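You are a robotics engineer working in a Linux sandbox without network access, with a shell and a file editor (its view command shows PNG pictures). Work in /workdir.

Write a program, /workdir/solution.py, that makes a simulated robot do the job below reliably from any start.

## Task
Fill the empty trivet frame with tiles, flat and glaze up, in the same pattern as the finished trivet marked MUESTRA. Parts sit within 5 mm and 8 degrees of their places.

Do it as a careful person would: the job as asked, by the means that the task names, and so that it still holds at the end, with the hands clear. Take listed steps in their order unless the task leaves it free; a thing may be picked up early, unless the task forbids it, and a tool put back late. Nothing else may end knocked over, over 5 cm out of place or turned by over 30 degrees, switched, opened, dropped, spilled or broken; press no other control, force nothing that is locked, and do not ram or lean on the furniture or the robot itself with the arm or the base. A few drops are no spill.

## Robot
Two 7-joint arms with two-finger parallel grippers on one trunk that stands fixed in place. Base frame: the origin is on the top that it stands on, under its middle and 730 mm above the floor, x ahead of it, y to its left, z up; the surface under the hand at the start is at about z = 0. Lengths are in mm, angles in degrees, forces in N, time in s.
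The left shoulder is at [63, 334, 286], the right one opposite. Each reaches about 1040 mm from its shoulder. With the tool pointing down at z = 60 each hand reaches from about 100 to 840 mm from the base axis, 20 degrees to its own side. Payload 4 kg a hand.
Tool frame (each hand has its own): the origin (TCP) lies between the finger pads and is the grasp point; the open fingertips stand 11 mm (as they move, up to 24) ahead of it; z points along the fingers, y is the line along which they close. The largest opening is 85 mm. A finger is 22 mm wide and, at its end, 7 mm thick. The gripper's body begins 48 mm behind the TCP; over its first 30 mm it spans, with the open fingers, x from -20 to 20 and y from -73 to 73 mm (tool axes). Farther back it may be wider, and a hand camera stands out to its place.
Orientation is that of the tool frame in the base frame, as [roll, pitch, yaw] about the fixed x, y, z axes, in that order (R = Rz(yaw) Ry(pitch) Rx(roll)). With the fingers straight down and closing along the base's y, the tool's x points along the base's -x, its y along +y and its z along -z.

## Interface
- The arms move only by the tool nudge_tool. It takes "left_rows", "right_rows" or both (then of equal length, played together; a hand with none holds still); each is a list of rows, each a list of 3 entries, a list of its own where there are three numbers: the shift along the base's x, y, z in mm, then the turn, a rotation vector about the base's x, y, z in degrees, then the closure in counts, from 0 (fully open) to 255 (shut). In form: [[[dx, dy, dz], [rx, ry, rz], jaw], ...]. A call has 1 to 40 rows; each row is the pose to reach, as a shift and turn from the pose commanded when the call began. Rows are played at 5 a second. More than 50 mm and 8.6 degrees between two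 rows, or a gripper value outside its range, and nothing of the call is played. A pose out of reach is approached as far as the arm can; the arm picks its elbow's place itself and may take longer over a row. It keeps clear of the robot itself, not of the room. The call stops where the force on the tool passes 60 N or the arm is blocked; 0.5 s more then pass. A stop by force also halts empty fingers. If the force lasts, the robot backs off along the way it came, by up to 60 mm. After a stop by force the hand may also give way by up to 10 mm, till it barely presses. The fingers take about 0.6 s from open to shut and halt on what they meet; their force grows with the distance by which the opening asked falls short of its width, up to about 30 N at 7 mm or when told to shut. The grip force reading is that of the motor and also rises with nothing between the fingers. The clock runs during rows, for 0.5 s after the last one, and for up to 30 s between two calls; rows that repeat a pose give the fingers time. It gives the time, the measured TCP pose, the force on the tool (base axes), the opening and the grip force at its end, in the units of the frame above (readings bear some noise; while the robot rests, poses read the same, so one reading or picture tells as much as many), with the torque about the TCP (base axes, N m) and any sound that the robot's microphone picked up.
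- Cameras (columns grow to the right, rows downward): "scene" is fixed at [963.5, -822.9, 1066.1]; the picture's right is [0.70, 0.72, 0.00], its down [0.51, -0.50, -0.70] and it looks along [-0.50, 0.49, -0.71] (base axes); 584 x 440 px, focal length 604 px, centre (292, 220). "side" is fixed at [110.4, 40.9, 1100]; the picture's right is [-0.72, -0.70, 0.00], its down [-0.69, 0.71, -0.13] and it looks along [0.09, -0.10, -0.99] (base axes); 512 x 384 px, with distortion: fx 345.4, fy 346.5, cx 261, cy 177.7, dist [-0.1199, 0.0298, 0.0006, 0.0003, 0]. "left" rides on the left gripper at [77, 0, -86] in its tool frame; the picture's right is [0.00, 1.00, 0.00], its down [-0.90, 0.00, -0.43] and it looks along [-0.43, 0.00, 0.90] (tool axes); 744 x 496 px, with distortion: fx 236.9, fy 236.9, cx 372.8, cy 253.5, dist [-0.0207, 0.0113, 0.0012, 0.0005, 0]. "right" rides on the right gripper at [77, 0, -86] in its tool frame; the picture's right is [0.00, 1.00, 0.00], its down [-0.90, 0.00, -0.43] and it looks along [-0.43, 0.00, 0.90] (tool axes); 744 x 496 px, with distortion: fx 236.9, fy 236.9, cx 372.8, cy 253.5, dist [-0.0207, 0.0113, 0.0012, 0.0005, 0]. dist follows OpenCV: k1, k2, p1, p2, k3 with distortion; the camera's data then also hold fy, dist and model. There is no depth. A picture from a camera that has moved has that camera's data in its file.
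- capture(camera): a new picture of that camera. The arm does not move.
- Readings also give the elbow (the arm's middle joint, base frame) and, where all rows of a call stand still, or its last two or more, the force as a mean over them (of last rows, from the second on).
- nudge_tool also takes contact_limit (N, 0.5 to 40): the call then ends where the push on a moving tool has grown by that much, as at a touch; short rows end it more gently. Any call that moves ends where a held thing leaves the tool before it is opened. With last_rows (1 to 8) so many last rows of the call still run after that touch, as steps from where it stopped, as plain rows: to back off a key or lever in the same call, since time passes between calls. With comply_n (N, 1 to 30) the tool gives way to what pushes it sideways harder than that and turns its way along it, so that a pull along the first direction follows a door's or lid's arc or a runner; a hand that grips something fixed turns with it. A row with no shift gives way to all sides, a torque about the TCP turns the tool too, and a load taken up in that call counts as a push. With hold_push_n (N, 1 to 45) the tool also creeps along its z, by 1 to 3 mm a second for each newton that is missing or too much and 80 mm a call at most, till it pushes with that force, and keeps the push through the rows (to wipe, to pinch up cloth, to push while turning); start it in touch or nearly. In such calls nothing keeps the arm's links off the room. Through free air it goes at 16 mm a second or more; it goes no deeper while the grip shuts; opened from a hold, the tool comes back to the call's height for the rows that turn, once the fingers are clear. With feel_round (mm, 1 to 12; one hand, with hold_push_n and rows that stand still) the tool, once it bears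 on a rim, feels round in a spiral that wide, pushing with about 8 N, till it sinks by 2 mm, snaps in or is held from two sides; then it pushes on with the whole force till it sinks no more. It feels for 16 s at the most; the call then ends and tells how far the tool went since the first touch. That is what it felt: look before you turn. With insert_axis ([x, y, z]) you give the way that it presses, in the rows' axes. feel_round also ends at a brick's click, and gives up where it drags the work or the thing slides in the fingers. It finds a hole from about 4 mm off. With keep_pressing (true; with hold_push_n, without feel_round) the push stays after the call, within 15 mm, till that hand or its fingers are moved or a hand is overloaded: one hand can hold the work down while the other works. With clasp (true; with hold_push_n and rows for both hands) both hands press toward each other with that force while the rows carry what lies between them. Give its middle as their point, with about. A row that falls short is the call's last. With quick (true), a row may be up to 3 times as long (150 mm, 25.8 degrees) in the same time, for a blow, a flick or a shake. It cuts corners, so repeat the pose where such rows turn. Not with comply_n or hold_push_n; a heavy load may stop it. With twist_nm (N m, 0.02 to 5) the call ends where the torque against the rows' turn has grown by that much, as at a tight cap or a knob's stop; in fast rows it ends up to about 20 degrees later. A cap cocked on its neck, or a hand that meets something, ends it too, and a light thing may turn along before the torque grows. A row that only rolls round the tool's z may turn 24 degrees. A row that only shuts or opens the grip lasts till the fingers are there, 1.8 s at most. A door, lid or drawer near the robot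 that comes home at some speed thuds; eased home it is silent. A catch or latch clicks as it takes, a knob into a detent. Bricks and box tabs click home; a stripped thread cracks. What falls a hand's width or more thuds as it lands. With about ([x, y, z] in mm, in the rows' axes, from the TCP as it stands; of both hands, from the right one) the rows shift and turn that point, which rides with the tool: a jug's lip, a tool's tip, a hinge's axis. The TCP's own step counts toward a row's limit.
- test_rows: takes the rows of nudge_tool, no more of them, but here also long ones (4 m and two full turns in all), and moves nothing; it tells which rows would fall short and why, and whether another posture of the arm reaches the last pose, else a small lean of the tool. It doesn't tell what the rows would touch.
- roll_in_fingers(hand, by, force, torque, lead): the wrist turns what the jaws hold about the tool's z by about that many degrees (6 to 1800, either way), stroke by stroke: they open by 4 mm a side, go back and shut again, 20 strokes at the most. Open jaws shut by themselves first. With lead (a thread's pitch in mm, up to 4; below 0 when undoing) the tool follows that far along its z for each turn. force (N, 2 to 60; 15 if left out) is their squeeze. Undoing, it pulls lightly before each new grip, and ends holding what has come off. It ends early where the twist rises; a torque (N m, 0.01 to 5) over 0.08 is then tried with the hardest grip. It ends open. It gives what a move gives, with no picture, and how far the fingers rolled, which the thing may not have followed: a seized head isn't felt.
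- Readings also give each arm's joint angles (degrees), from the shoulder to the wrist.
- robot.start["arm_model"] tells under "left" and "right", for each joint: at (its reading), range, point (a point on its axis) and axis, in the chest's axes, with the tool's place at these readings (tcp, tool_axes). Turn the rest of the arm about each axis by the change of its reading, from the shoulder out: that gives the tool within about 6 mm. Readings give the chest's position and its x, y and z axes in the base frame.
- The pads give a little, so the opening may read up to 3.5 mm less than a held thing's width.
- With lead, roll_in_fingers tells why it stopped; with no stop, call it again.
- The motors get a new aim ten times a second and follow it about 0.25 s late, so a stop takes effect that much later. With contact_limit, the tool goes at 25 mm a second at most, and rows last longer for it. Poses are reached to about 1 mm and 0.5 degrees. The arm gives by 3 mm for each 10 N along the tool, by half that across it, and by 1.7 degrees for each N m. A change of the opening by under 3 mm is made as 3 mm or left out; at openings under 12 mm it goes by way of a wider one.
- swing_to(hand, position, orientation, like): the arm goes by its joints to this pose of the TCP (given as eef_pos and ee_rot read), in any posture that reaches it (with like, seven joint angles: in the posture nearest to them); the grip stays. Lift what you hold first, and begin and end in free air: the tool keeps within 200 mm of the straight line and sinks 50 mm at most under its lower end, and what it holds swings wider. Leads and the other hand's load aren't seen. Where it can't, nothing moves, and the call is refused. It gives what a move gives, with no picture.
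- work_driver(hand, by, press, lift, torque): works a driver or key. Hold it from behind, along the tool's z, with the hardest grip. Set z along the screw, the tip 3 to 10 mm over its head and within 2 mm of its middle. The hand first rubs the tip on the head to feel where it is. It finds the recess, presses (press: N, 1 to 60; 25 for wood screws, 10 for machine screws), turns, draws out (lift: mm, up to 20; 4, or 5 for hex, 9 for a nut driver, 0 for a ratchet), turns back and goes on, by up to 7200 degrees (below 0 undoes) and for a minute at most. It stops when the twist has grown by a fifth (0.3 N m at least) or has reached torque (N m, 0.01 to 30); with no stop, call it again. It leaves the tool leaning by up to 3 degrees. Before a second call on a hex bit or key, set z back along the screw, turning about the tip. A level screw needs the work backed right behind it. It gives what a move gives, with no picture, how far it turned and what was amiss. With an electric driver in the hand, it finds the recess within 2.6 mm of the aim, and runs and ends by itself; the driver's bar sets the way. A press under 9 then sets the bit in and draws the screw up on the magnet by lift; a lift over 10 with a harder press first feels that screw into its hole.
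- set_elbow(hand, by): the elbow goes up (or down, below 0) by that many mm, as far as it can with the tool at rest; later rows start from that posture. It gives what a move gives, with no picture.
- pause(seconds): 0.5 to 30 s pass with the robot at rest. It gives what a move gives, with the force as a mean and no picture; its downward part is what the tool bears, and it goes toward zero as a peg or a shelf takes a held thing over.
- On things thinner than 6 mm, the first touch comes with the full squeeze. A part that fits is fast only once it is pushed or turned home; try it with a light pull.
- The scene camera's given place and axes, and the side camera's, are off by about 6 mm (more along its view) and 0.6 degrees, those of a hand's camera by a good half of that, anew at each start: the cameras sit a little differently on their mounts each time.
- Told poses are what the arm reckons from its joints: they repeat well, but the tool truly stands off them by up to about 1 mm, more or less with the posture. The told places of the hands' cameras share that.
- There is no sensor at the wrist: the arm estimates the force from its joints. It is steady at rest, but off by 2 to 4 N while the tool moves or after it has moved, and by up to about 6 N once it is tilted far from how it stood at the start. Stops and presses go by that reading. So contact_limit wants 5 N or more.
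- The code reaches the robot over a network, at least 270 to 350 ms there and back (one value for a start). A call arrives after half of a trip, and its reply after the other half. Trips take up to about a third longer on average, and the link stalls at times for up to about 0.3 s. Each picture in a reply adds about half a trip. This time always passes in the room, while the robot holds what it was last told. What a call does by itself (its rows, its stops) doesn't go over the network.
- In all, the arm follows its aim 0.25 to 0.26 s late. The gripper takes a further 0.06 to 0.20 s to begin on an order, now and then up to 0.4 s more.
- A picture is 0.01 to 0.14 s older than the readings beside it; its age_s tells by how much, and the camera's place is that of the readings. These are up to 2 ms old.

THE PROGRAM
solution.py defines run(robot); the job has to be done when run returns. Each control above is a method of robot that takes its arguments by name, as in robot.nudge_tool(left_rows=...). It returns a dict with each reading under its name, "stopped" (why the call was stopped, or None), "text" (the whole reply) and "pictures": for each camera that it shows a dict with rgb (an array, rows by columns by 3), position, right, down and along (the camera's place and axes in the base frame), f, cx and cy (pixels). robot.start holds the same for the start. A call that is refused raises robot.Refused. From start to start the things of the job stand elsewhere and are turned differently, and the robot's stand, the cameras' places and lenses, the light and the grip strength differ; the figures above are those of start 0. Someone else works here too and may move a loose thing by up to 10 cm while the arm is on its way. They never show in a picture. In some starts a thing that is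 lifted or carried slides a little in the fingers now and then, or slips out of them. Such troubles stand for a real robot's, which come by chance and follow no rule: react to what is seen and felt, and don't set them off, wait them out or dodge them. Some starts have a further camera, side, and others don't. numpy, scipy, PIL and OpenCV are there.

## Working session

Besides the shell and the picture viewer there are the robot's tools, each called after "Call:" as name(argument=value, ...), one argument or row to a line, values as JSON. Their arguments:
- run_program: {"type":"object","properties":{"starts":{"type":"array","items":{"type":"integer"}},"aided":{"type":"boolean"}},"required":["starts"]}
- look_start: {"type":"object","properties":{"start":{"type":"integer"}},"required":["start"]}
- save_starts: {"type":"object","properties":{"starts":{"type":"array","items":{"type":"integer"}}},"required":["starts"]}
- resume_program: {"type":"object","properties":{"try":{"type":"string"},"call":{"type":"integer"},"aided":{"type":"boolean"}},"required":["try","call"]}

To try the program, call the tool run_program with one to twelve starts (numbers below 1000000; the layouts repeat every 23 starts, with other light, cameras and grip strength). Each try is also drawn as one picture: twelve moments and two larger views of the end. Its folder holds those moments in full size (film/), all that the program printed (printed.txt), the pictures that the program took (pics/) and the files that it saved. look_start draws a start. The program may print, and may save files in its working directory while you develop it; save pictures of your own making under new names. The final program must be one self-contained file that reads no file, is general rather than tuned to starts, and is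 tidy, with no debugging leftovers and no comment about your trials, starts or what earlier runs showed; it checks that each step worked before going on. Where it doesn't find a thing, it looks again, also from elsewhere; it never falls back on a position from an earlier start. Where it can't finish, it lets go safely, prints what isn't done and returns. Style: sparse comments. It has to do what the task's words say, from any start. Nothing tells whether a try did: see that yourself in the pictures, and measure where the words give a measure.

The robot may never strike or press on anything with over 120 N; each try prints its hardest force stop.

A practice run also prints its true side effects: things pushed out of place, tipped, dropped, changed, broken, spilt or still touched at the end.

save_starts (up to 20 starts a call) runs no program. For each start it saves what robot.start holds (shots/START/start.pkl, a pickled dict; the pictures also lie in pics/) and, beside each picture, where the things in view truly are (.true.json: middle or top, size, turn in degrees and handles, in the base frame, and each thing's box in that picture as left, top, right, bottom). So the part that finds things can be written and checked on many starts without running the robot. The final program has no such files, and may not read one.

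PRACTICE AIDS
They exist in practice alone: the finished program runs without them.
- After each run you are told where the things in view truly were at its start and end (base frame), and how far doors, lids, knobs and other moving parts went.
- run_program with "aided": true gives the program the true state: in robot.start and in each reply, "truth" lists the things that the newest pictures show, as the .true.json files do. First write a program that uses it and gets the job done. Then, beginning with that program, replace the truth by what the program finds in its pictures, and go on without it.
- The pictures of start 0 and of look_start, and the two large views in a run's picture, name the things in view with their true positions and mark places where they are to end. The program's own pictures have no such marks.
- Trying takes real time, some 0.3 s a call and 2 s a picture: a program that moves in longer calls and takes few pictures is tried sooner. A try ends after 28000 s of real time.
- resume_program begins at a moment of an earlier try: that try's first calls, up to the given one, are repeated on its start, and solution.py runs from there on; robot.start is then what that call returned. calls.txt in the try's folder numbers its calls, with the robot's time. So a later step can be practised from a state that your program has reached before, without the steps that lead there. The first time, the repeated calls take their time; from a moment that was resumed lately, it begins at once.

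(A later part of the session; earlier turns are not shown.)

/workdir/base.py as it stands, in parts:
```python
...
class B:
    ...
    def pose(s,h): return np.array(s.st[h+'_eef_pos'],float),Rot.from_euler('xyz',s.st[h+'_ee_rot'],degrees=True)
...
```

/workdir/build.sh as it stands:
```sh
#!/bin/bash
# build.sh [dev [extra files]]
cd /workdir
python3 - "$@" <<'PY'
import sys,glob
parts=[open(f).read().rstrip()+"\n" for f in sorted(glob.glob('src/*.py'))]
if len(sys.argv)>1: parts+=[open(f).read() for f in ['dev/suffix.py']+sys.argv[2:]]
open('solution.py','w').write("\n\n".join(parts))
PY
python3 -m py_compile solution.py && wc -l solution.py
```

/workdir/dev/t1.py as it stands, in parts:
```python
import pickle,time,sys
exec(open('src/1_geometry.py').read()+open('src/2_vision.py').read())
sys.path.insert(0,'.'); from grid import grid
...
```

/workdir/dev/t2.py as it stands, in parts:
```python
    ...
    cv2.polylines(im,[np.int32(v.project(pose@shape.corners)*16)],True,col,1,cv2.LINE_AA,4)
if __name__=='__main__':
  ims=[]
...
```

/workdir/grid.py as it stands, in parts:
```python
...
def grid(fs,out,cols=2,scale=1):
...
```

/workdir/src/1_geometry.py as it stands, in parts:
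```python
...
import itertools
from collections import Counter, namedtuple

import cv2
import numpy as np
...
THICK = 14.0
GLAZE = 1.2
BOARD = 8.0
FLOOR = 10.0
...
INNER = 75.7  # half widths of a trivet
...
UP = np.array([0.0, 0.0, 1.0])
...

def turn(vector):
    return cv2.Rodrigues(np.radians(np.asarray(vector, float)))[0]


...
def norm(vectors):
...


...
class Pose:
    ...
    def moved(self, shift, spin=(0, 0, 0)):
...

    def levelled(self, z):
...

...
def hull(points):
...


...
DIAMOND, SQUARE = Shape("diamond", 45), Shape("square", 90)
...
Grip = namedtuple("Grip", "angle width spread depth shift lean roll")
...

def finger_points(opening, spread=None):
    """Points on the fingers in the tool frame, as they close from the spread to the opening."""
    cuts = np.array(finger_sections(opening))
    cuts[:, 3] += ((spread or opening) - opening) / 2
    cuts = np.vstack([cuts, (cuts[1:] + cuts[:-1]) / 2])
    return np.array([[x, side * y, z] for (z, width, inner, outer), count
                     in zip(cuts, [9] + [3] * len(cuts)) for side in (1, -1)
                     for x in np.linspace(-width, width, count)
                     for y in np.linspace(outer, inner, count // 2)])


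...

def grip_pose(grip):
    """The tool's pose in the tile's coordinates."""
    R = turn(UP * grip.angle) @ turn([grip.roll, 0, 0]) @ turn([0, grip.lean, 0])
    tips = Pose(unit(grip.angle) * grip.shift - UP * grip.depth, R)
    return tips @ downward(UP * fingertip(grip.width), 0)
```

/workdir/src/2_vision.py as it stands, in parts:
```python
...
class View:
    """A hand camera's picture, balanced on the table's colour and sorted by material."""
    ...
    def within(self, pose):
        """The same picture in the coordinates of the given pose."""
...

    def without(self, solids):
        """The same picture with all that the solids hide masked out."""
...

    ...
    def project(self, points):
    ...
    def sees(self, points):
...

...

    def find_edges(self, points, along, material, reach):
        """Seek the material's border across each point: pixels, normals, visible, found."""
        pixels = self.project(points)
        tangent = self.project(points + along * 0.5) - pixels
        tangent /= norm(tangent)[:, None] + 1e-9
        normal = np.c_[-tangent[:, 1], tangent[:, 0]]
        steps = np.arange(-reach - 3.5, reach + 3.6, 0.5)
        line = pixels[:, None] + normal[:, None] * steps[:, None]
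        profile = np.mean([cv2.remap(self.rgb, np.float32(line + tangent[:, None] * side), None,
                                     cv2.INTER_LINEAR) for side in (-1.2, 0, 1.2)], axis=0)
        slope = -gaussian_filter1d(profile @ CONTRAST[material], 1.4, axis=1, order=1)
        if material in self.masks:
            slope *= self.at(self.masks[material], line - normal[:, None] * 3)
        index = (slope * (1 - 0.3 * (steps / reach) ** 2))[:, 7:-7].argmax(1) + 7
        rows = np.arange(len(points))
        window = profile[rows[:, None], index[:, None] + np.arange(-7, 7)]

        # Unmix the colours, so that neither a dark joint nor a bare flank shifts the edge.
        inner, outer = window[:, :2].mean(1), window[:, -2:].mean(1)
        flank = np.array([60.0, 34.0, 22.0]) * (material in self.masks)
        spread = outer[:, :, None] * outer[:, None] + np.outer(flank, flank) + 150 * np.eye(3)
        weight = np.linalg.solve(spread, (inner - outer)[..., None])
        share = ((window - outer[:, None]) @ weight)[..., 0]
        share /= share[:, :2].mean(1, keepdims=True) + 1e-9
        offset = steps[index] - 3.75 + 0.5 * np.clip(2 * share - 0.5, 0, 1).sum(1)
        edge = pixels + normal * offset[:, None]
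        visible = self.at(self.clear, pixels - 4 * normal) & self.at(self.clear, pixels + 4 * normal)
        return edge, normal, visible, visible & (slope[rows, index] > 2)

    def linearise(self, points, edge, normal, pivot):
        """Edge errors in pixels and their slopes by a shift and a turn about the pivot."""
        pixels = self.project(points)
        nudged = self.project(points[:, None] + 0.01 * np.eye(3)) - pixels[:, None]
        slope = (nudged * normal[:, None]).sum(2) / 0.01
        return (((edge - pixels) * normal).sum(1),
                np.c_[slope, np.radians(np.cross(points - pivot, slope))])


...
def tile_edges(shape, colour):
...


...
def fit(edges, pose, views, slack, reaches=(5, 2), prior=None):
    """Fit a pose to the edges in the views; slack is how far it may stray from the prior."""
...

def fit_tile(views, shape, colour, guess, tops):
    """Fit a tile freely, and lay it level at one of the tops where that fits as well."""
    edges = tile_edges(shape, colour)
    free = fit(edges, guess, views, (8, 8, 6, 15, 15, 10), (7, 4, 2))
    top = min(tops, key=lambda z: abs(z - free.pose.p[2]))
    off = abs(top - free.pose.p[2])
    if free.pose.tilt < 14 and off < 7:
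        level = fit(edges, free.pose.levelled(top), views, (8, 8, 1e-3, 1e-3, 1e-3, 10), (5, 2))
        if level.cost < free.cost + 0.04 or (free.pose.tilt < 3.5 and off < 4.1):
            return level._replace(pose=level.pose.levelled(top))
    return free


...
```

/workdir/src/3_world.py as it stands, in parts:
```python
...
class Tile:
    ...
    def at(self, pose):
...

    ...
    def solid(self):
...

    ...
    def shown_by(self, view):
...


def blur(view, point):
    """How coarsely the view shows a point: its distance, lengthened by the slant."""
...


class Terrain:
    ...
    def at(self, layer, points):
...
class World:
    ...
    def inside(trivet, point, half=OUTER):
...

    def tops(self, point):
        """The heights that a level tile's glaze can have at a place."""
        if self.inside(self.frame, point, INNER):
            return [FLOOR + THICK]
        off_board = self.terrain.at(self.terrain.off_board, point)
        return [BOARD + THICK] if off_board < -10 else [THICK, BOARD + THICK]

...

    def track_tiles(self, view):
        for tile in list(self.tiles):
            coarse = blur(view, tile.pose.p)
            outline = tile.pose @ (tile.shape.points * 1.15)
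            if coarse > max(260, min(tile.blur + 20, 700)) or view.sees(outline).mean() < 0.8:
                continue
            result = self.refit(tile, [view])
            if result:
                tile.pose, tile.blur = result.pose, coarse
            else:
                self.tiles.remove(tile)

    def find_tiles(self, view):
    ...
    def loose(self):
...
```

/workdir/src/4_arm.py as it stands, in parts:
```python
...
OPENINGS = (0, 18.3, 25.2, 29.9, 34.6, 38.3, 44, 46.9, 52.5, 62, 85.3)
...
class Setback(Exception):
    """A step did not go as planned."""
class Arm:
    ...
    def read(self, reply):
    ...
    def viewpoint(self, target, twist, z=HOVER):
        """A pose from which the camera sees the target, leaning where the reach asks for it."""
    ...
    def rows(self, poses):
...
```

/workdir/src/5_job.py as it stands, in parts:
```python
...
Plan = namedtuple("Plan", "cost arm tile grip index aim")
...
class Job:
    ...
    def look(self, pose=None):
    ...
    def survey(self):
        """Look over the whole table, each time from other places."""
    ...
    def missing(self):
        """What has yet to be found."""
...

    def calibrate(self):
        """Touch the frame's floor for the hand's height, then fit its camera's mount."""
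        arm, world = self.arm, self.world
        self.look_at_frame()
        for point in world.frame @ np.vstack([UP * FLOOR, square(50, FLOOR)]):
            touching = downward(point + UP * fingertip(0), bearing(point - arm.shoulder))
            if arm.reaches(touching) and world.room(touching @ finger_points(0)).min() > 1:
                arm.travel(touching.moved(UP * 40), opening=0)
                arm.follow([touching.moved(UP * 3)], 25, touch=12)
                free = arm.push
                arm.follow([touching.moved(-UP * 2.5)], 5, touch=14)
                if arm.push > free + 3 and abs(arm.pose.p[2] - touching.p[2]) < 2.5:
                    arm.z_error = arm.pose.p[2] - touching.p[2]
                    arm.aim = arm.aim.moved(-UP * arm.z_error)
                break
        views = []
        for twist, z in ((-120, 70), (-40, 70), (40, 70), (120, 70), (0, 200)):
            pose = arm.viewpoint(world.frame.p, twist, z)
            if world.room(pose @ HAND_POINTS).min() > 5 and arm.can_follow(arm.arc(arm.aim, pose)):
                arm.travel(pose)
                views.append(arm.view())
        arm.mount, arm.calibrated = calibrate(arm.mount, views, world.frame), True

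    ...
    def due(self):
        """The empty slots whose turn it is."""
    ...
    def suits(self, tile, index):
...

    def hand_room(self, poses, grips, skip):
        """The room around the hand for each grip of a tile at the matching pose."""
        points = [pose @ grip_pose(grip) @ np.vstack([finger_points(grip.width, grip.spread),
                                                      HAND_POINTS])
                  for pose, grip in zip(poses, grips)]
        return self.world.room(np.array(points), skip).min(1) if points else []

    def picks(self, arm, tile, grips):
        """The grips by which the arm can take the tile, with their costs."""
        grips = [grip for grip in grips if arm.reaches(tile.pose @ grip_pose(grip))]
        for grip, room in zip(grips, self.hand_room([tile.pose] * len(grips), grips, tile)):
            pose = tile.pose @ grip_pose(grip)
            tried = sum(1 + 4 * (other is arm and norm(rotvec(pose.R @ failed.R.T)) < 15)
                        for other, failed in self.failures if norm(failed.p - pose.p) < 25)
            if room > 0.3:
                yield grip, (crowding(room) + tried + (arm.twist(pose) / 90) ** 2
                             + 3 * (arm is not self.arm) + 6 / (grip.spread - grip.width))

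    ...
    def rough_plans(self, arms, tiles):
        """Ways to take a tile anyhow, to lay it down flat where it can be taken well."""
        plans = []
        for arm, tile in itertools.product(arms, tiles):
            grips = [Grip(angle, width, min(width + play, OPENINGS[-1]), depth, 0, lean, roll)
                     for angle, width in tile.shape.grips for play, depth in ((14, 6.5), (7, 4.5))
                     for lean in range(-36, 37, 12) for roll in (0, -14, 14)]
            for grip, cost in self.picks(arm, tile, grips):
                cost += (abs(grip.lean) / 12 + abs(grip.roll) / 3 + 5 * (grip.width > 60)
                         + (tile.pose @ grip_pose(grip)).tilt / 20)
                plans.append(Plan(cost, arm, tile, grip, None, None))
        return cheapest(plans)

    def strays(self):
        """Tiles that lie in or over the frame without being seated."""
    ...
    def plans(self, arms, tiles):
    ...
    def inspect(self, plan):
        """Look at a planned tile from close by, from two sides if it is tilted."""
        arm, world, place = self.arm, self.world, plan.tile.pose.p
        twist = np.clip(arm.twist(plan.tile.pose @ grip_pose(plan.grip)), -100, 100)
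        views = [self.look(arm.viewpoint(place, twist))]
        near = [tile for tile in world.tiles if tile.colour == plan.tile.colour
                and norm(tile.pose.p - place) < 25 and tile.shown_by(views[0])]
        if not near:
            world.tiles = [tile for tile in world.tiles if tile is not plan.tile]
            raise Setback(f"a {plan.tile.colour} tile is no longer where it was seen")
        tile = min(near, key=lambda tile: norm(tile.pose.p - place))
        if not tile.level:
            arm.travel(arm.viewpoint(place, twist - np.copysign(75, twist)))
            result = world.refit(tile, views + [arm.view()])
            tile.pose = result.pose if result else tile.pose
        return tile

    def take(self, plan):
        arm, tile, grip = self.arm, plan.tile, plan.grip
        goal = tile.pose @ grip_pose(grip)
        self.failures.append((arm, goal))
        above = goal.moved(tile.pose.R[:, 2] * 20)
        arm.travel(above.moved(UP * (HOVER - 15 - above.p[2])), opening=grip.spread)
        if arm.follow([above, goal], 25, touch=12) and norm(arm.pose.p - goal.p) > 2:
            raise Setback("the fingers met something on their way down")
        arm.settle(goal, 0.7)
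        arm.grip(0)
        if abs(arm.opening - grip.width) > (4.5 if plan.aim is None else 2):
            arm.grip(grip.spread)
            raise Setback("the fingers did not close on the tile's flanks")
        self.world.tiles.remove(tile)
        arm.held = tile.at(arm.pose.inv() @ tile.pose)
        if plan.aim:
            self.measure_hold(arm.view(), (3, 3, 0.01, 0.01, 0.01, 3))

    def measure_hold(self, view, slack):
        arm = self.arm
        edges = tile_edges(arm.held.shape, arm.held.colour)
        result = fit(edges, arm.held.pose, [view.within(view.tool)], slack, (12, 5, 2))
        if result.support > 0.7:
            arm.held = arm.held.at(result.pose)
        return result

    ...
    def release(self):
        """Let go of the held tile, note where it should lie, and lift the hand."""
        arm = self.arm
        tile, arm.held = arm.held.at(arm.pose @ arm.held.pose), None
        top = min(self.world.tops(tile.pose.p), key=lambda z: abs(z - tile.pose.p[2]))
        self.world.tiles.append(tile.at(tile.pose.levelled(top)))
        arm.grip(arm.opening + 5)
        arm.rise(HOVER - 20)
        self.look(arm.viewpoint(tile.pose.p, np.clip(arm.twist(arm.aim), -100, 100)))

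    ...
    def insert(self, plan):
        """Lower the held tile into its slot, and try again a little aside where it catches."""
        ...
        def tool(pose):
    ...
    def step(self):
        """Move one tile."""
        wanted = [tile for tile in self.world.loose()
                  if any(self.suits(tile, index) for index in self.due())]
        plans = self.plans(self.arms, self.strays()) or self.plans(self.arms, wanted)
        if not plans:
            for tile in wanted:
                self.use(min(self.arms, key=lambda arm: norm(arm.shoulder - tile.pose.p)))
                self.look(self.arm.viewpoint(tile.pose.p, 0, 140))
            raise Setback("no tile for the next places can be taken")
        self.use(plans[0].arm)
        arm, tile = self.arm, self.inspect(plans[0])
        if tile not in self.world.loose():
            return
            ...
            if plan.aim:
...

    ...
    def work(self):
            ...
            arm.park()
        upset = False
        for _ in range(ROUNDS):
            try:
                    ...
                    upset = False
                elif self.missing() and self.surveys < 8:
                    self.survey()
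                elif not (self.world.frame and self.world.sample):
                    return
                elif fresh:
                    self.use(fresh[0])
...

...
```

View /workdir/runs/006_start23/film.png

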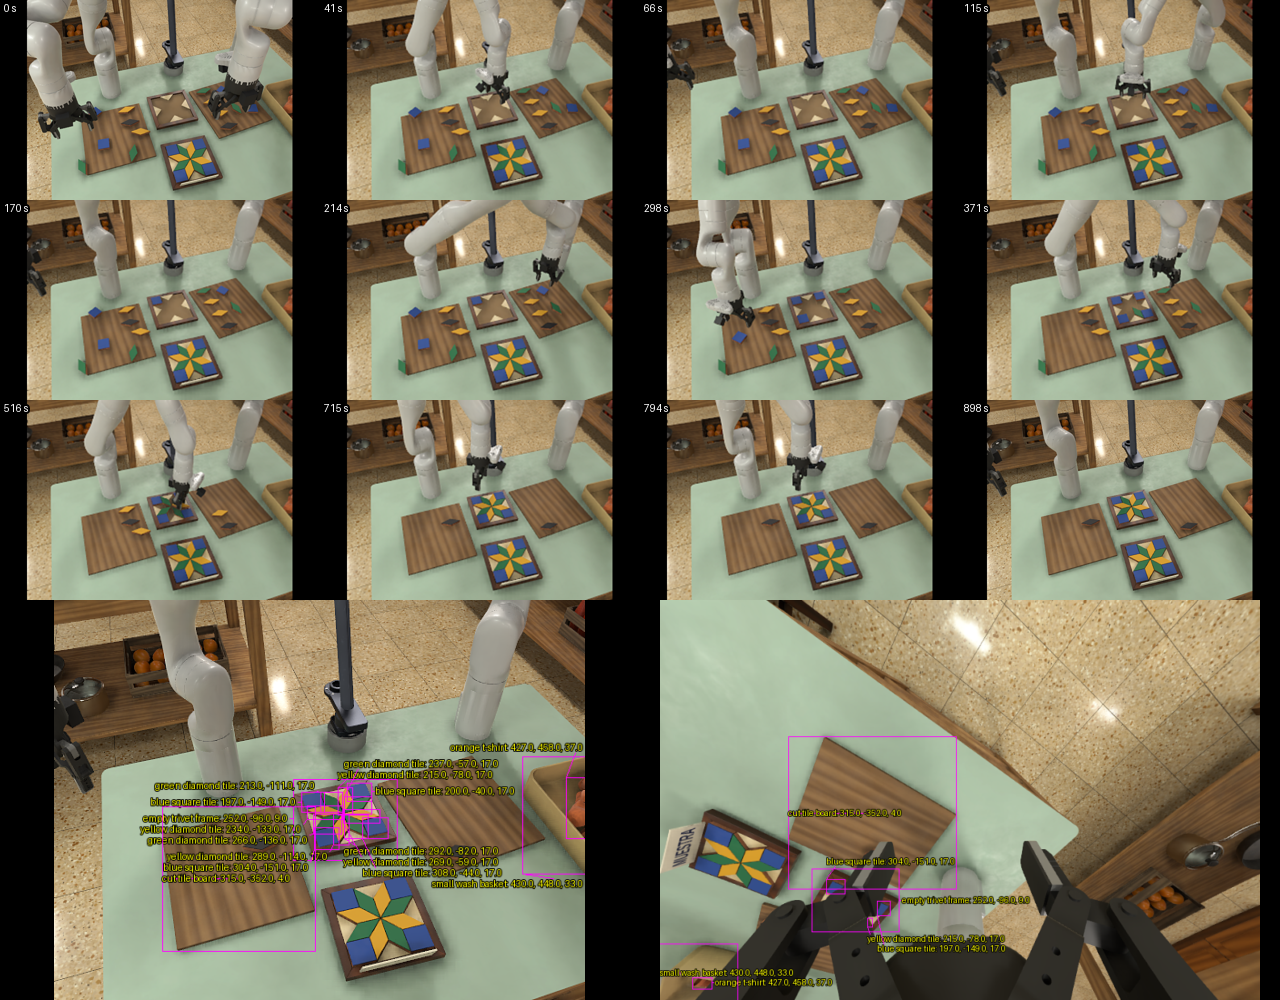

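```bash
cd /workdir && cat > dev/lg.sh <<'EOF'
#!/bin/bash
# lg.sh run from to  (call numbers)
awk -v a=$2 -v b=$3 '{c=$2; gsub(/[c\]]/,"",c); if (c+0>=a && c+0<=b) print}' runs/$1*/dev.txt | sed 's/t\[-0\.  0\.\]//g; s/  */ /g; s/\[ /[/g' | cut -c1-${4:-230}
EOF
chmod +x dev/lg.sh; dev/lg.sh 006 9 13; echo; dev/lg.sh 006 64 83;echo; dev/lg.sh 006 248 258; echo; dev/lg.sh 006 311 319; echo; dev/lg.sh 006 360 368;  dev/lg.sh 006 398 399
```

```text
[30 c9] play r 7 [243.9 -94.4 73.7] e [-0.4 0. -0.4] [-0. 0.1 0.1] F 0.8 op 0.0 J3/7 [-27.6, -28.1] 
[32 c10] play r 8 [243.9 -94.4 36.7] e [-0.1 -0.1 0.2] [0.1 0.1 -0. ] F -0.8 op 0.0 J3/7 [-19.6, -33.6] 
[34 c11] play r 6 [243.9 -94.4 31.2] e [0. 0.2 2.5] [-0. -0. -0.] F 6.6 op 0.0 J3/7 [-18.7, -34.0] 
[36 c13] play r 3 [243.9 -94.4 70. ] e [-0.2 -0.3 -0.3] [-0. -0. -0.] F 0.6 op 0.0 J3/7 [-26.5, -28.7] 

[130 c64] play l 11 [342.7 236.5 100. ] e [-0. 0.9 0. ] [-0.2 0.1 0.2] F 1.8 op 85.2 J3/7 [8.8, 8.4] 
[130 c65] view 20 frame False n 14 seated 0 ~yellow[347.3 90.8 22. ] y-90.0 ~black[419.1 92.3 16.4] y-92.5 t[-0.5 -1.2] ~green[340. 170.5 22. ] y-171.0 ~blue[363.1 236.7 22. ] y-154.4 
[130 c66] TAKE left blue [363.1 236.7 22. ] y-154.4 [135. 42.8 54.8 4.8 0. 0. 0. ] slot 6 cost 3.4
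[133 c67] play l 1 [363.1 236.7 85. ] e [0.1 -0.3 -0.1] [0.1 -0. -0.1] F 0.8 op 54.0 J3/7 [8.3, 9.6] 
[136 c68] play l 10 [363.1 236.7 39. ] e [-0. 0. -0.2] [0.1 -0. -0. ] F 2.0 op 54.0 J3/7 [5.6, 11.3] 
[138 c69] play l 2 [363.1 236.7 39. ] e [0.2 -0.1 -0.1] [0.1 -0. -0.1] F 1.6 op 42.8 J3/7 [5.7, 11.3] 
[138 c70] hold [0.05, -0.09, 16.9] y135.1 t[-0.1 -0. ] 22 1.00 0.01
[140 c71] play l 2 [363.1 236.7 62.9] e [0.4 -0.1 0.4] [0.1 -0. -0. ] F -1.2 op 42.8 J3/7 [7.0, 10.3] 
[144 c72] play l 19 [192.6 -144.9 60.9] e [0.6 -0. -0.1] [-0.2 -0.1 -0.1] F 1.9 op 42.8 J3/7 [-8.1, 10.5] 
[144 c73] hold [0.25, -0.16, 16.9] y135.0 t[-0.1 -0. ] 22 1.00 0.01
[144 c73] view 22 frame [252.6 -95.9 0. ] y-1.5 n 12 seated 0 -yellow[333. -251.6 22. ]
[144 c73] entry 2.5 [1.2 1.2 0. ] 0.0 play 1.45
[147 c74] play l 6 [198.5 -146.1 57. ] e [0.8 0.4 -0.1] [-0.4 -0.1 -0.3] F 1.2 op 42.8 J3/7 [-8.2, 11.2] 
[148 c75] play l 2 [198.3 -146.6 57. ] e [0.8 0.7 0.2] [-0.4 -0.1 -0.3] F 1.3 op 42.8 J3/7 [-8.2, 11.1] 
[152 c76] play l 13 [198.2 -146.9 41.7] e [0.5 0.3 -0.3] [-0.1 -0.3 0.1] F -0.1 op 42.8 J3/7 [-7.6, 10.2] 
[152 c77] hold [0.09, -0.14, 16.9] y135.0 t[-0.1 -0. ] 22 1.00 0.01
[152 c77] view 23 frame [252.5 -96.2 0. ] y-1.6 n 12 seated 0
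[152 c77] entry 0.2 [-1. -1. 0.] 0.0 play 0.19
[154 c78] play l 3 [196.3 -148.9 41.5] e [0.7 0.1 -0.1] [0.3 -0. -0. ] F 0.5 op 42.8 J3/7 [-8.1, 10.8] 
[156 c79] play l 2 [196.3 -148.9 41.5] e [0.8 0.2 0.1] [-0.2 0.1 -0. ] F 0.1 op 47.6 J3/7 [-8.3, 11.0] 
[157 c80] play l 3 [196.3 -148.9 80. ] e [0.8 -0.1 0.1] [-0.2 0.1 -0. ] F 0.5 op 47.6 J3/7 [-9.1, 11.4] 
[158 c81] play l 2 [196.3 -148.9 100. ] e [1.1 -0.1 0.6] [-0.2 0.1 -0. ] F 0.3 op 47.6 J3/7 [-9.6, 11.7] 
[160 c82] play l 1 [197.7 -128.8 100. ] e [0.6 0.1 0.4] [-0.1 -0.1 -0. ] F -0.2 op 85.2 J3/7 [-9.5, 11.8] 
[160 c83] view 24 frame [252.5 -96.1 0. ] y-1.6 n 13 seated 1
[160 c83] RELEASED 6:[-0.2 0.3]+0.1

[441 c248] view 67 frame False n 14 seated 7
[445 c249] play r 10 [404.6 -491.2 100. ] e [0.8 0.4 -0.1] [-0. 0. -0.1] F -0.3 op 84.8 J3/7 [9.2, 4.2] 
[445 c251] TAKE right green [422.3 -498.7 20.2] y-163.3 t[25.7 1.5] [157.5 29.9 36.9 4.5 0. 0. 0. ] slot None cost 2.3
[448 c252] play r 5 [423.2 -515.5 85. ] e [-0.1 0. -0.2] [0.1 0. -0. ] F -2.1 op 36.9 J3/7 [-7.4, 45.1] 
[451 c253] play r 10 [422.7 -506.9 37. ] e [0.5 0.1 -0. ] [-0. 0. -0.1] F -0.2 op 36.9 J3/7 [-7.7, 46.5] 
[453 c254] play r 2 [422.7 -506.9 37. ] e [0.2 -0.6 0.6] [-0.1 0. -0.2] F 1.5 op 0.0 J3/7 [-7.7, 46.5] 
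[454 c255] play r 2 [422.7 -506.9 37. ] e [0.2 0.1 0.3] [-0.1 0. -0.1] F -0.3 op 36.9 J3/7 [-7.7, 46.5] 
[454 c255] SETBACK take the fingers did not close on the tile's flanks
[456 c256] play r 4 [422.7 -506.9 100. ] e [0.1 0.1 0.3] [-0.3 -0.1 -0.2] F -1.4 op 36.9 J3/7 [-7.6, 43.9] 
[459 c257] play r 7 [404.9 -498. 210. ] e [0.2 -0.4 0.2] [0. -0.2 -0.1] F -0.2 op 85.2 J3/7 [1.6, 0.8] 
[459 c258] view 69 frame False n 15 seated 7 +green[425.9 -471.9 22. ] y179.7 

[544 c311] hold [-0.04, 0.01, 18.1] y157.7 t[-0.1 -0. ] 26 1.00 0.03
[544 c311] view 82 frame [251.6 -96.2 0. ] y-1.3 n 13 seated 9
[544 c311] entry 2.5 [-0.3 0.2 0. ] 0.0 play 1.26
[546 c312] play r 4 [234.2 -133.2 57.9] e [0.9 -0.3 -0.1] [0.1 -0.1 -0. ] F 0.0 op 30.0 J3/7 [-7.8, -16.8] 
[549 c313] play r 9 [234.1 -132.9 48.2] e [0.6 0.1 -0.1] [0.1 0.1 -0.1] F -0.7 op 30.0 J3/7 [-7.5, -16.8] 
[549 c314] hold [-0.02, -0.06, 18.1] y157.6 t[-0.1 -0. ] 26 1.00 0.02
[549 c314] view 83 frame [251.7 -96.3 0. ] y-1.3 n 13 seated 9
[552 c315] play r 2 [234.1 -132.9 48.2] e [0.7 0.2 0.1] [0.1 0.1 -0.1] F -0.4 op 34.8 J3/7 [-7.5, -16.8] 
[553 c316] play r 2 [234.1 -132.9 80. ] e [0.1 0.2 0.9] [0.2 0.1 -0.1] F -0.7 op 34.8 J3/7 [-11.4, -14.6] 
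[554 c317] play r 2 [234.1 -132.9 100. ] e [0.4 -0.3 -0.1] [0.2 0.1 -0.1] F -0.8 op 34.8 J3/7 [-13.2, -12.7] 
[556 c318] play r 1 [220.2 -146.6 100. ] e [0.5 -0.1 -0.1] [0. 0. 0.1] F -0.8 op 84.8 J3/7 [-13.3, -13.2] 
[556 c319] view 84 frame [251.6 -96.3 0. ] y-1.3 n 14 seated 9
[556 c319] RELEASED 0:[0.2 -0.3]-0.1 1:[0.3 -0.1]+0.6 2:[-0.2 -0.1]+1.0 3:[-0.3 -0.5]-0.1 4:[0.1 -0. ]+0.1 6:[0.3 0.2]+0.0 8:[0.1 -0.2]+1.3 9:[-0. -0.2]+0.3 10:[0.4 -0.1]+0.4

[628 c360] play l 2 [205.9 -286. 39.9] e [0.4 0.1 -0.4] [-0.1 0. 0.2] F 1.8 op 41.6 J3/7 [-36.0, 8.8] 
[629 c361] play l 2 [205.9 -286. 39.9] e [0.4 0.1 -0.4] [-0.1 0. 0.2] F 1.8 op 30.0 J3/7 [-36.0, 8.8] 
[629 c362] hold [-0.1, -0.23, 17.5] y-22.4 t[-0. -0.1] 28 1.00 0.01
[631 c363] play l 2 [205.9 -286. 63.6] e [-0.1 -0.1 0. ] [-0.2 0.1 0.2] F 1.7 op 30.0 J3/7 [-36.5, 9.5] 
[634 c364] play l 9 [288.5 -113.3 61.5] e [0.3 0.6 0.2] [0.3 -0. -0.1] F 1.1 op 30.0 J3/7 [-24.5, -36.2] 
[634 c365] hold [0.01, -0.3, 17.5] y-22.1 t[0. -0.1] 29 0.83 0.26
[634 c365] hold free [-0.37, -0.21, 18.01] y-22.8 t[-0.2 -1.8] 25 0.84 0.25
[634 c365] view 99 frame [252.2 -95.4 0. ] y-1.6 n 13 seated 11
[634 c365] SETBACK insert the tile has slid in the fingers
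[636 c366] play l 1 [288.5 -113.3 65.2] e [0.1 0.4 -0.1] [0.3 -0. -0.2] F 0.1 op 30.0 J3/7 [-24.7, -36.0] 
[636 c367] hold [-0.37, -0.14, 18.01] y-22.8 t[-0.2 -1.8] 28 0.75 0.40
[636 c367] hold free [0.09, 0.36, 16.67] y-23.9 t[-2.5 -2.4] 28 0.79 0.39
[636 c367] view 100 frame [252.2 -95.5 0. ] y-1.6 n 13 seated 11
[681 c398] view 108 frame [252.3 -95.9 0. ] y-1.7 n 14 seated 11
[681 c398] RELEASED 0:[0.6 0.2]-0.1 1:[0.6 0.1]+0.7 2:[-0.5 0.1]+0.7 3:[-0.6 -0.7]-0.2 4:[0.4 -0.2]+0.5 5:[0. -0.4]+1.4 6:[0.4 0.9]-0.3 7:[-0.3 0.8]+0.7 8:[-0.2 -0.4]+1.1 9:[-0.1 -0.1]+0.1 10:[0.2 -0.2]+0.3
[686 c399] play l 7 [276.2 -99.1 220. ] e [0.3 -0.2 0.5] [-0. -0.1 -0.2] F 0.0 op 84.8 J3/7 [-25.8, -28.3] 
```

```bash
cd /workdir && cat > dev/rp.py <<'EOF'
import glob,pickle,time,sys,json
exec("".join(open(f).read() for f in sorted(glob.glob('src/*.py'))))
sys.path.insert(0,'.'); from grid import grid
np.set_printoptions(precision=1,suppress=True,linewidth=200)
def P(p): return f'{p.p} y{p.yaw:.1f} t{p.tilt:.1f}'
class Run:
    def __init__(s,name):
        s.dir=glob.glob(f'runs/{name}')[0]; s.V=pickle.load(open(s.dir+'/views.pkl','rb'))
        s.files=sorted([f for f in glob.glob(s.dir+'/pics/*.png') if '/000_' not in f],key=lambda f:int(f.split('/')[-1].split('_')[0]))
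    def view(s,i):
        d=s.V[i]; j=json.load(open(s.files[i][:-3]+'json')); j['rgb']=cv2.imread(s.files[i])[...,::-1]
        return View(j,Pose(*d['tool']),d['opening'],Pose(*d['mount']))
    def tiles(s,i): return [Tile(c,SQUARE if n=='square' else DIAMOND,Pose(p,R),b) for c,n,p,R,b in s.V[min(i,len(s.V)-1)]['tiles']]
    def frame(s,i): return Pose(*s.V[i]['frame'])
    def held(s,i):
        h=s.V[i]['held']; return h and Tile(h[0],SQUARE if h[0]=='blue' else DIAMOND,Pose(h[1],h[2]))
    def world(s,i):
        w=World([np.array([60,330.,0]),np.array([60,-330.,0]),np.zeros(3)]); d=s.V[i]
        w.frame=d['frame'] and Pose(*d['frame']); w.sample=d['sample'] and Pose(*d['sample']); w.pattern=d['pattern']; w.tiles=s.tiles(i)
        w.terrain.table=hull(np.array([[-100,-850],[750,-850],[750,700],[-100,700]])); return w
def show(v,tiles=(),at=None,half=70,k=3):
    im=cv2.cvtColor(np.uint8(np.clip(v.rgb,0,255)),cv2.COLOR_RGB2BGR)
    if at is None: k=1
    im=cv2.resize(im,None,fx=k,fy=k,interpolation=cv2.INTER_CUBIC)
    for t in tiles:
        px=(v.project(t.pose@t.shape.corners)+.5)*k-.5
        if np.abs(px).max()<5000: cv2.polylines(im,[np.int32(px*16)],True,(255,255,255) if t.level else (0,0,255),1,cv2.LINE_AA,4)
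    if at is None: return im
    return cv2.getRectSubPix(im,(2*half*k,2*half*k),tuple(float(x) for x in (v.project(np.array(at,float))*k).round()+.5))
EOF
cat > dev/t6.py <<'EOF'
exec(open('dev/rp.py').read())
r=Run('006*'); print(len(r.V),len(r.files))
t=[t for t in r.tiles(68) if t.colour=='green' and t.pose.p[1]<-450][0]; vs=[r.view(67),r.view(68)]; ims=[]
for s in ([0],[1],[0,1]):
    f=fit(tile_edges(t.shape,t.colour),t.pose,[vs[k] for k in s],(8,8,6,15,15,10),(7,4,2)); print(P(f.pose),f.cost)
ims=[show(v,[t.at(f.pose)],t.pose.p) for v in vs]
for i in (84,len(r.V)-2):
    v=r.view(i); fr=r.frame(i); out=''
    for t in r.tiles(i):
        if World.inside(fr,t.pose.p) and v.sees(t.pose@t.shape.points).mean()>.8:
            E=tile_edges(t.shape,t.colour); f=fit(E,t.pose.levelled(24),[v],(8,8,6,15,15,10),(7,4,2)); l=fit(E,f.pose.levelled(24),[v],(8,8,1e-3,1e-3,1e-3,10),(5,2))
            out+=f' {t.colour[0]} z{f.pose.p[2]:.1f} t{f.pose.tilt:.1f} {f.cost:.2f}/{l.cost:.2f};'
    print(i,int(v.cam.p[2]),out)
ims.append(show(r.view(84),r.tiles(85),fr.p+UP*24,105,2))
v=r.view(99); ims.append(show(v,[r.held(99).at(v.tool@r.held(99).pose)],v.tool@[0,0,18]))
grid(ims,'v/a.png',4,1)
EOF
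python3 dev/t6.py
```

```text
171 171
[ 420.6 -500.2   14.1] y-163.5 t19.5 0.004393858586595353
[ 421.6 -498.    17.4] y-163.7 t21.2 0.005648943386520895
[ 422.3 -498.7   20.2] y-163.3 t25.7 0.11187155716529029
84 190  b z22.8 t0.5 0.00/0.03; b z22.9 t0.6 0.01/0.08; b z23.8 t1.3 0.00/0.03; g z22.6 t1.8 0.01/0.05; g z22.4 t4.2 0.02/0.11; g z22.7 t1.1 0.02/0.03; g z24.7 t3.7 0.02/0.03; y z25.2 t1.3 0.01/0.04; y z27.3 t2.5 0.02/0.10;
169 229  b z21.5 t0.5 0.00/0.05; b z22.5 t1.0 0.00/0.04; b z23.5 t2.2 0.00/0.10; b z23.6 t1.7 0.00/0.01; g z21.0 t2.7 0.01/0.05; g z19.2 t1.7 0.02/0.08; g z18.6 t0.6 0.01/0.16; g z23.0 t4.2 0.02/0.14; y z26.8 t0.5 0.01/0.05; y z29.0 t2.3 0.01/0.11; y z26.0 t2.3 0.01/0.02; y z26.5 t1.4 0.01/0.02;
```

View /workdir/v/a.png

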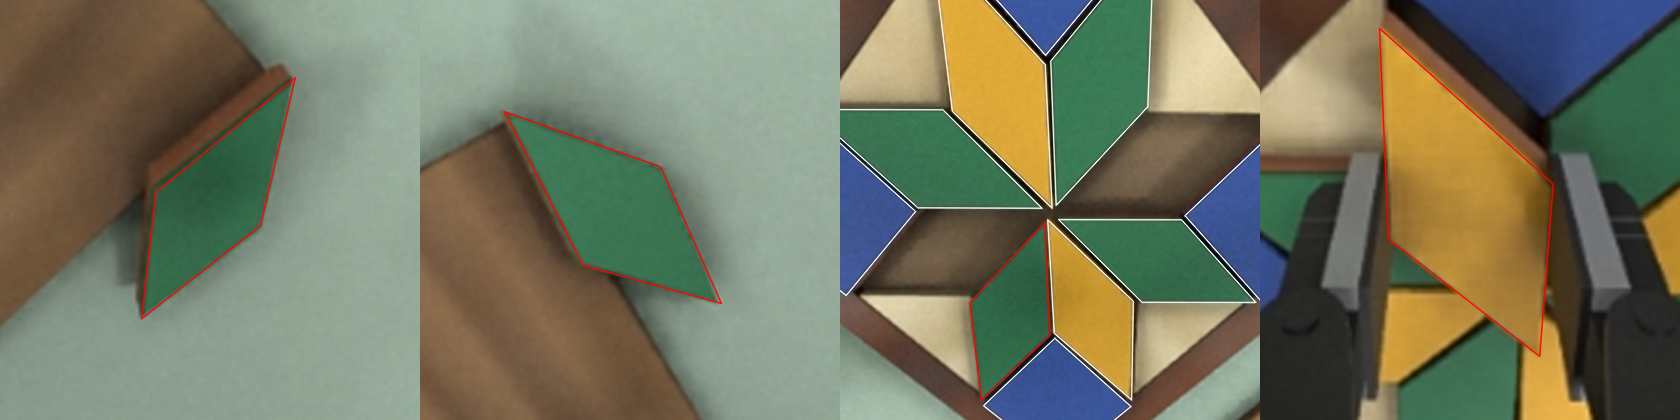

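```bash
cd /workdir && cat > dev/bench.py <<'EOF'
exec(open('dev/rp.py').read())
import inspect
def cases(names,step=2):
    C=[]
    for n in names:
        r=Run(n)
        for i in range(22,min(len(r.V)-1,118),step):
            if r.V[i]['held']: continue
            v=r.view(i)
            for t in r.tiles(i+1):
                inf=World.inside(r.frame(i),t.pose.p)
                if (t.level or inf) and t.colour!='black' and blur(v,t.pose.p)<250 and v.sees(t.pose@(t.shape.points*1.15)).mean()>.95:
                    C.append((v,t.at(t.pose.levelled(24)) if inf else t,inf))
    return C
def score(C):
    R={}
    for v,t,inf in C:
        f=fit(tile_edges(t.shape,t.colour),t.pose,[v],(8,8,6,15,15,10),(4,2))
        R.setdefault(t.colour[0]+'oi'[int(inf)],[]).append((f.pose.p[2]-t.pose.p[2],f.pose.tilt))
    return ' | '.join(f'{k} {np.mean(a[:,0]):+.1f}±{np.std(a[:,0]):.1f} t{np.sqrt(np.mean(a[:,1]**2)):.1f}' for k,a in ((k,np.array(R[k])) for k in sorted(R)))
SRC=open('src/2_vision.py').read(); FE=SRC[SRC.index("    def find_edges"):SRC.index("    def linearise")]
def variant(*subs):
    s=FE
    for a,b in subs: assert a in s,a; s=s.replace(a,b)
    exec("class X:\n"+s,globals()); View.find_edges=X.find_edges
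if __name__=='__main__':
    C=cases(['006*']); print(len(C))
    print('base',score(C))
    W="np.arange(-7, 7)]"
    for g in (1.5,2.2):
        variant((W,W+f"\n        window=255*(window/255)**{g}"),("np.array([60.0, 34.0, 22.0])",f"60*(np.array([60.0, 34.0, 22.0])/60)**{g}"),("150 * np.eye","80 * np.eye")); print('gamma',g,score(C))
    for e in (20,1000,1e5):
        variant(("150 * np.eye",f"{e} * np.eye")); print('eye',e,score(C))
    variant(("np.clip(2 * share - 0.5, 0, 1)","np.clip(share,-.3,1.3)")); print('lin',score(C))
    variant()
    for GLAZE in (0.,0.6,2.): print('glaze',GLAZE,score(C))
EOF
python3 dev/bench.py
```

```text
69
base bi -0.1±0.5 t1.3 | bo +0.5±0.0 t0.6 | gi -2.0±1.1 t3.1 | go -1.8±0.0 t0.4 | yi +2.5±1.1 t2.6 | yo +1.0±0.3 t0.5
gamma 1.5 bi -1.7±0.6 t1.2 | bo -0.8±0.0 t0.6 | gi -3.5±1.0 t2.2 | go -2.1±0.0 t0.8 | yi -1.8±0.8 t1.8 | yo -1.3±0.2 t0.9
gamma 2.2 bi -3.4±0.7 t1.3 | bo -2.3±0.0 t0.6 | gi -4.9±1.5 t3.0 | go -2.9±0.0 t1.4 | yi -4.1±1.0 t2.1 | yo -2.4±0.1 t1.3
eye 20 bi +0.0±0.5 t1.3 | bo +0.7±0.0 t0.5 | gi -1.6±1.0 t2.7 | go -1.7±0.0 t0.5 | yi +2.5±1.2 t3.2 | yo +0.7±0.2 t0.4
eye 1000 bi -0.3±0.5 t1.3 | bo +0.4±0.0 t0.6 | gi -1.7±1.2 t3.4 | go -1.8±0.0 t0.4 | yi +1.9±1.1 t2.5 | yo +0.6±0.2 t1.5
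eye 100000.0 bi +0.6±2.5 t5.9 | bo +0.0±0.0 t0.5 | gi +9.1±6.4 t10.3 | go -0.5±0.0 t0.6 | yi -1.3±1.2 t2.4 | yo +0.0±0.1 t2.2
lin bi -0.3±0.5 t1.0 | bo +0.4±0.0 t0.5 | gi -2.3±0.9 t3.3 | go -1.4±0.0 t0.5 | yi +1.9±1.1 t2.4 | yo +0.4±0.3 t0.7
glaze 0.0 bi +0.1±0.3 t1.2 | bo +0.5±0.0 t0.7 | gi -1.2±1.3 t3.0 | go +1.1±0.0 t0.3 | yi +3.3±1.3 t2.4 | yo +1.6±0.7 t1.1
glaze 0.6 bi -0.0±0.4 t1.2 | bo +0.5±0.0 t0.4 | gi -1.6±1.1 t3.0 | go -0.3±0.0 t0.2 | yi +2.9±1.1 t2.5 | yo +1.3±0.5 t0.8
glaze 2.0 bi -0.3±0.8 t1.5 | bo +0.4±0.0 t1.2 | gi -2.6±1.4 t3.4 | go -3.8±0.0 t0.9 | yi +2.0±1.4 t2.9 | yo +0.6±0.0 t0.5
```

```bash
cd /workdir && cat > dev/ed.py <<'EOF'
def sub(f,*pairs):
    p='/workdir/'+f; s=open(p).read()
    for a,b in zip(pairs[::2],pairs[1::2]):
        assert s.count(a)==1,(s.count(a),a); s=s.replace(a,b)
    open(p,'w').write(s)
def cut(f,a,b,new):
    p='/workdir/'+f; s=open(p).read(); i=s.index(a); j=s.index(b,i) if b else len(s)
    open(p,'w').write(s[:i]+new+s[j:])
G,V,W,A,J=['src/'+n+'.py' for n in('1_geometry','2_vision','3_world','4_arm','5_job')]
EOF
python3 - <<'EOF'
exec(open('/workdir/dev/ed.py').read())
sub(G,"from collections import Counter, namedtuple\n","from collections import Counter, namedtuple\nfrom functools import lru_cache\n",
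 "def finger_points(","@lru_cache(None)\ndef finger_points(","def grip_pose(","@lru_cache(None)\ndef grip_pose(","GLAZE = 1.2","GLAZE = 1.0")
sub(V,"        window = profile[rows[:, None], index[:, None] + np.arange(-7, 7)]\n","        window = profile[rows[:, None], index[:, None] + np.arange(-7, 7)] ** 1.25 / 4\n",
 "np.array([60.0, 34.0, 22.0])","np.array([60.0, 30.0, 17.0])","150 * np.eye","80 * np.eye","steps[index] - 3.75 + 0.5","steps[index] - 3.65 + 0.5")
cut(V,"def fit_tile(","def calibrate",'''def fit_tile(views, shape, colour, guess, grounds, noise):
    """Fit a tile that rests on one of the grounds; a tilt within the noise counts as none."""
    edges = tile_edges(shape, colour)
    free = fit(edges, guess, views, (8, 8, 6, 15, 15, 10), (7, 4, 2))
    top = THICK + nearest(grounds, free.pose.p[2] - THICK)
    if free.pose.tilt < 14 and -9 < free.pose.p[2] - top < 6:
        level = fit(edges, free.pose.levelled(top), views, (8, 8, 1e-3, 1e-3, 1e-3, 10), (5, 2))
        if level.cost < free.cost + 0.03 or free.pose.tilt < noise:
            return level._replace(pose=level.pose.levelled(top))
    lowest = (free.pose @ shape.solid)[:, 2].min()
    rise, sight = nearest(grounds, lowest) - lowest, views[0].cam.p - free.pose.p
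    return free._replace(pose=free.pose.moved(sight * rise / sight[2])) if rise > -4 else free


''')
sub(G,"def turn(vector):",'''def nearest(values, value):
    return min(values, key=lambda other: abs(other - value))


def turn(vector):''')
cut(W,"    def tops(self","    def track_tiles",'''    def grounds(self, tile):
        """The heights of what the tile's lowest part can be resting on."""
        point = tile.pose.p if tile.pose.tilt < 5 else tile.solid[tile.solid[:, 2].argmin()]
        if self.inside(self.frame, point, INNER + 3):
            return [FLOOR]
        off_board = self.terrain.at(self.terrain.off_board, point)
        return [BOARD] if off_board < -15 else [0, BOARD]

    def refit(self, tile, views):
        crowded = tile.shape is DIAMOND and self.inside(self.frame, tile.pose.p, INNER)
        result = fit_tile(views, tile.shape, tile.colour, tile.pose, self.grounds(tile),
                          7 if crowded and len(views) == 1 else 4)
        good = result.support > 0.7 and tile.at(result.pose).shown_by(views[-1])
        return result if good else None

''')
sub(W,'''            else:
                self.tiles.remove(tile)''','''            elif coarse < 1.5 * view.cam.p[2]:
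                self.tiles.remove(tile)''')
cut(J,"        views = [self.look(arm.viewpoint(place, twist))]","    def take(",'''        view = self.look(arm.viewpoint(place, twist))
        near = [tile for tile in world.tiles if tile.colour == plan.tile.colour
                and norm(tile.pose.p - place) < 25 and tile.shown_by(view)]
        if not near:
            world.tiles = [tile for tile in world.tiles if tile is not plan.tile]
            raise Setback(f"a {plan.tile.colour} tile is no longer where it was seen")
        return min(near, key=lambda tile: norm(tile.pose.p - place))

''')
sub(J,'"""Look at a planned tile from close by, from two sides if it is tilted."""','"""Look at a planned tile from close by."""',
'''        result = fit(edges, arm.held.pose, [view.within(view.tool)], slack, (12, 5, 2))
''','''        alike = [tile.solid for tile in self.world.tiles if tile.colour == arm.held.colour]
        result = fit(edges, arm.held.pose, [view.without(alike).within(view.tool)], slack, (12, 5, 2))
''',
'''        top = min(self.world.tops(tile.pose.p), key=lambda z: abs(z - tile.pose.p[2]))
''','''        top = THICK + nearest(self.world.grounds(tile), tile.pose.p[2] - THICK)
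''',"3 * (arm is not self.arm)","2 * (arm is not self.arm)")
cut(J,"            grips = [Grip(angle, width, min(width + play","                plans.append(Plan(cost, arm, tile, grip, None, None))",'''            grips = [Grip(angle, width, min(width + play, OPENINGS[-1]), depth, 0, lean, roll)
                     for angle, width in tile.shape.grips
                     for play, depth in ((14, 8), (8, 10), (8, 7), (6, 4))
                     for lean in range(-36, 37, 12) for roll in (0, -12, 12)]
            for grip, cost in self.picks(arm, tile, grips):
                pose = tile.pose @ grip_pose(grip)
                bite = grip.depth + (11 * abs(grip.lean) - grip.width * abs(grip.roll)) / 115
                cost += (0.3 * max(0, 8 - bite) ** 2 + abs(grip.lean) / 12 + abs(grip.roll) / 6
                         + 4 * (grip.width > 60) + 10 * abs(pose.R[2, 1]) + pose.tilt / 20)
''')
sub(J,'''        wanted = [tile for tile in self.world.loose()
                  if any(self.suits(tile, index) for index in self.due())]
''','''        wanted = self.wanted()
''',"    def hand_room(",'''    def wanted(self):
        return [tile for tile in self.world.loose()
                if any(self.suits(tile, index) for index in self.due())]

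    def hand_room(''',
'''                elif self.missing() and self.surveys < 8:
                    self.survey()
                elif not (self.world.frame and self.world.sample):
                    return
''','''                elif self.missing() and not (world.frame and world.sample and self.wanted()):
                    if self.surveys >= 7:
                        return
                    self.survey()
''',"        upset = False\n        for _","        world, upset = self.world, False\n        for _")
EOF
./build.sh dev
```

```text
1467 solution.py
```

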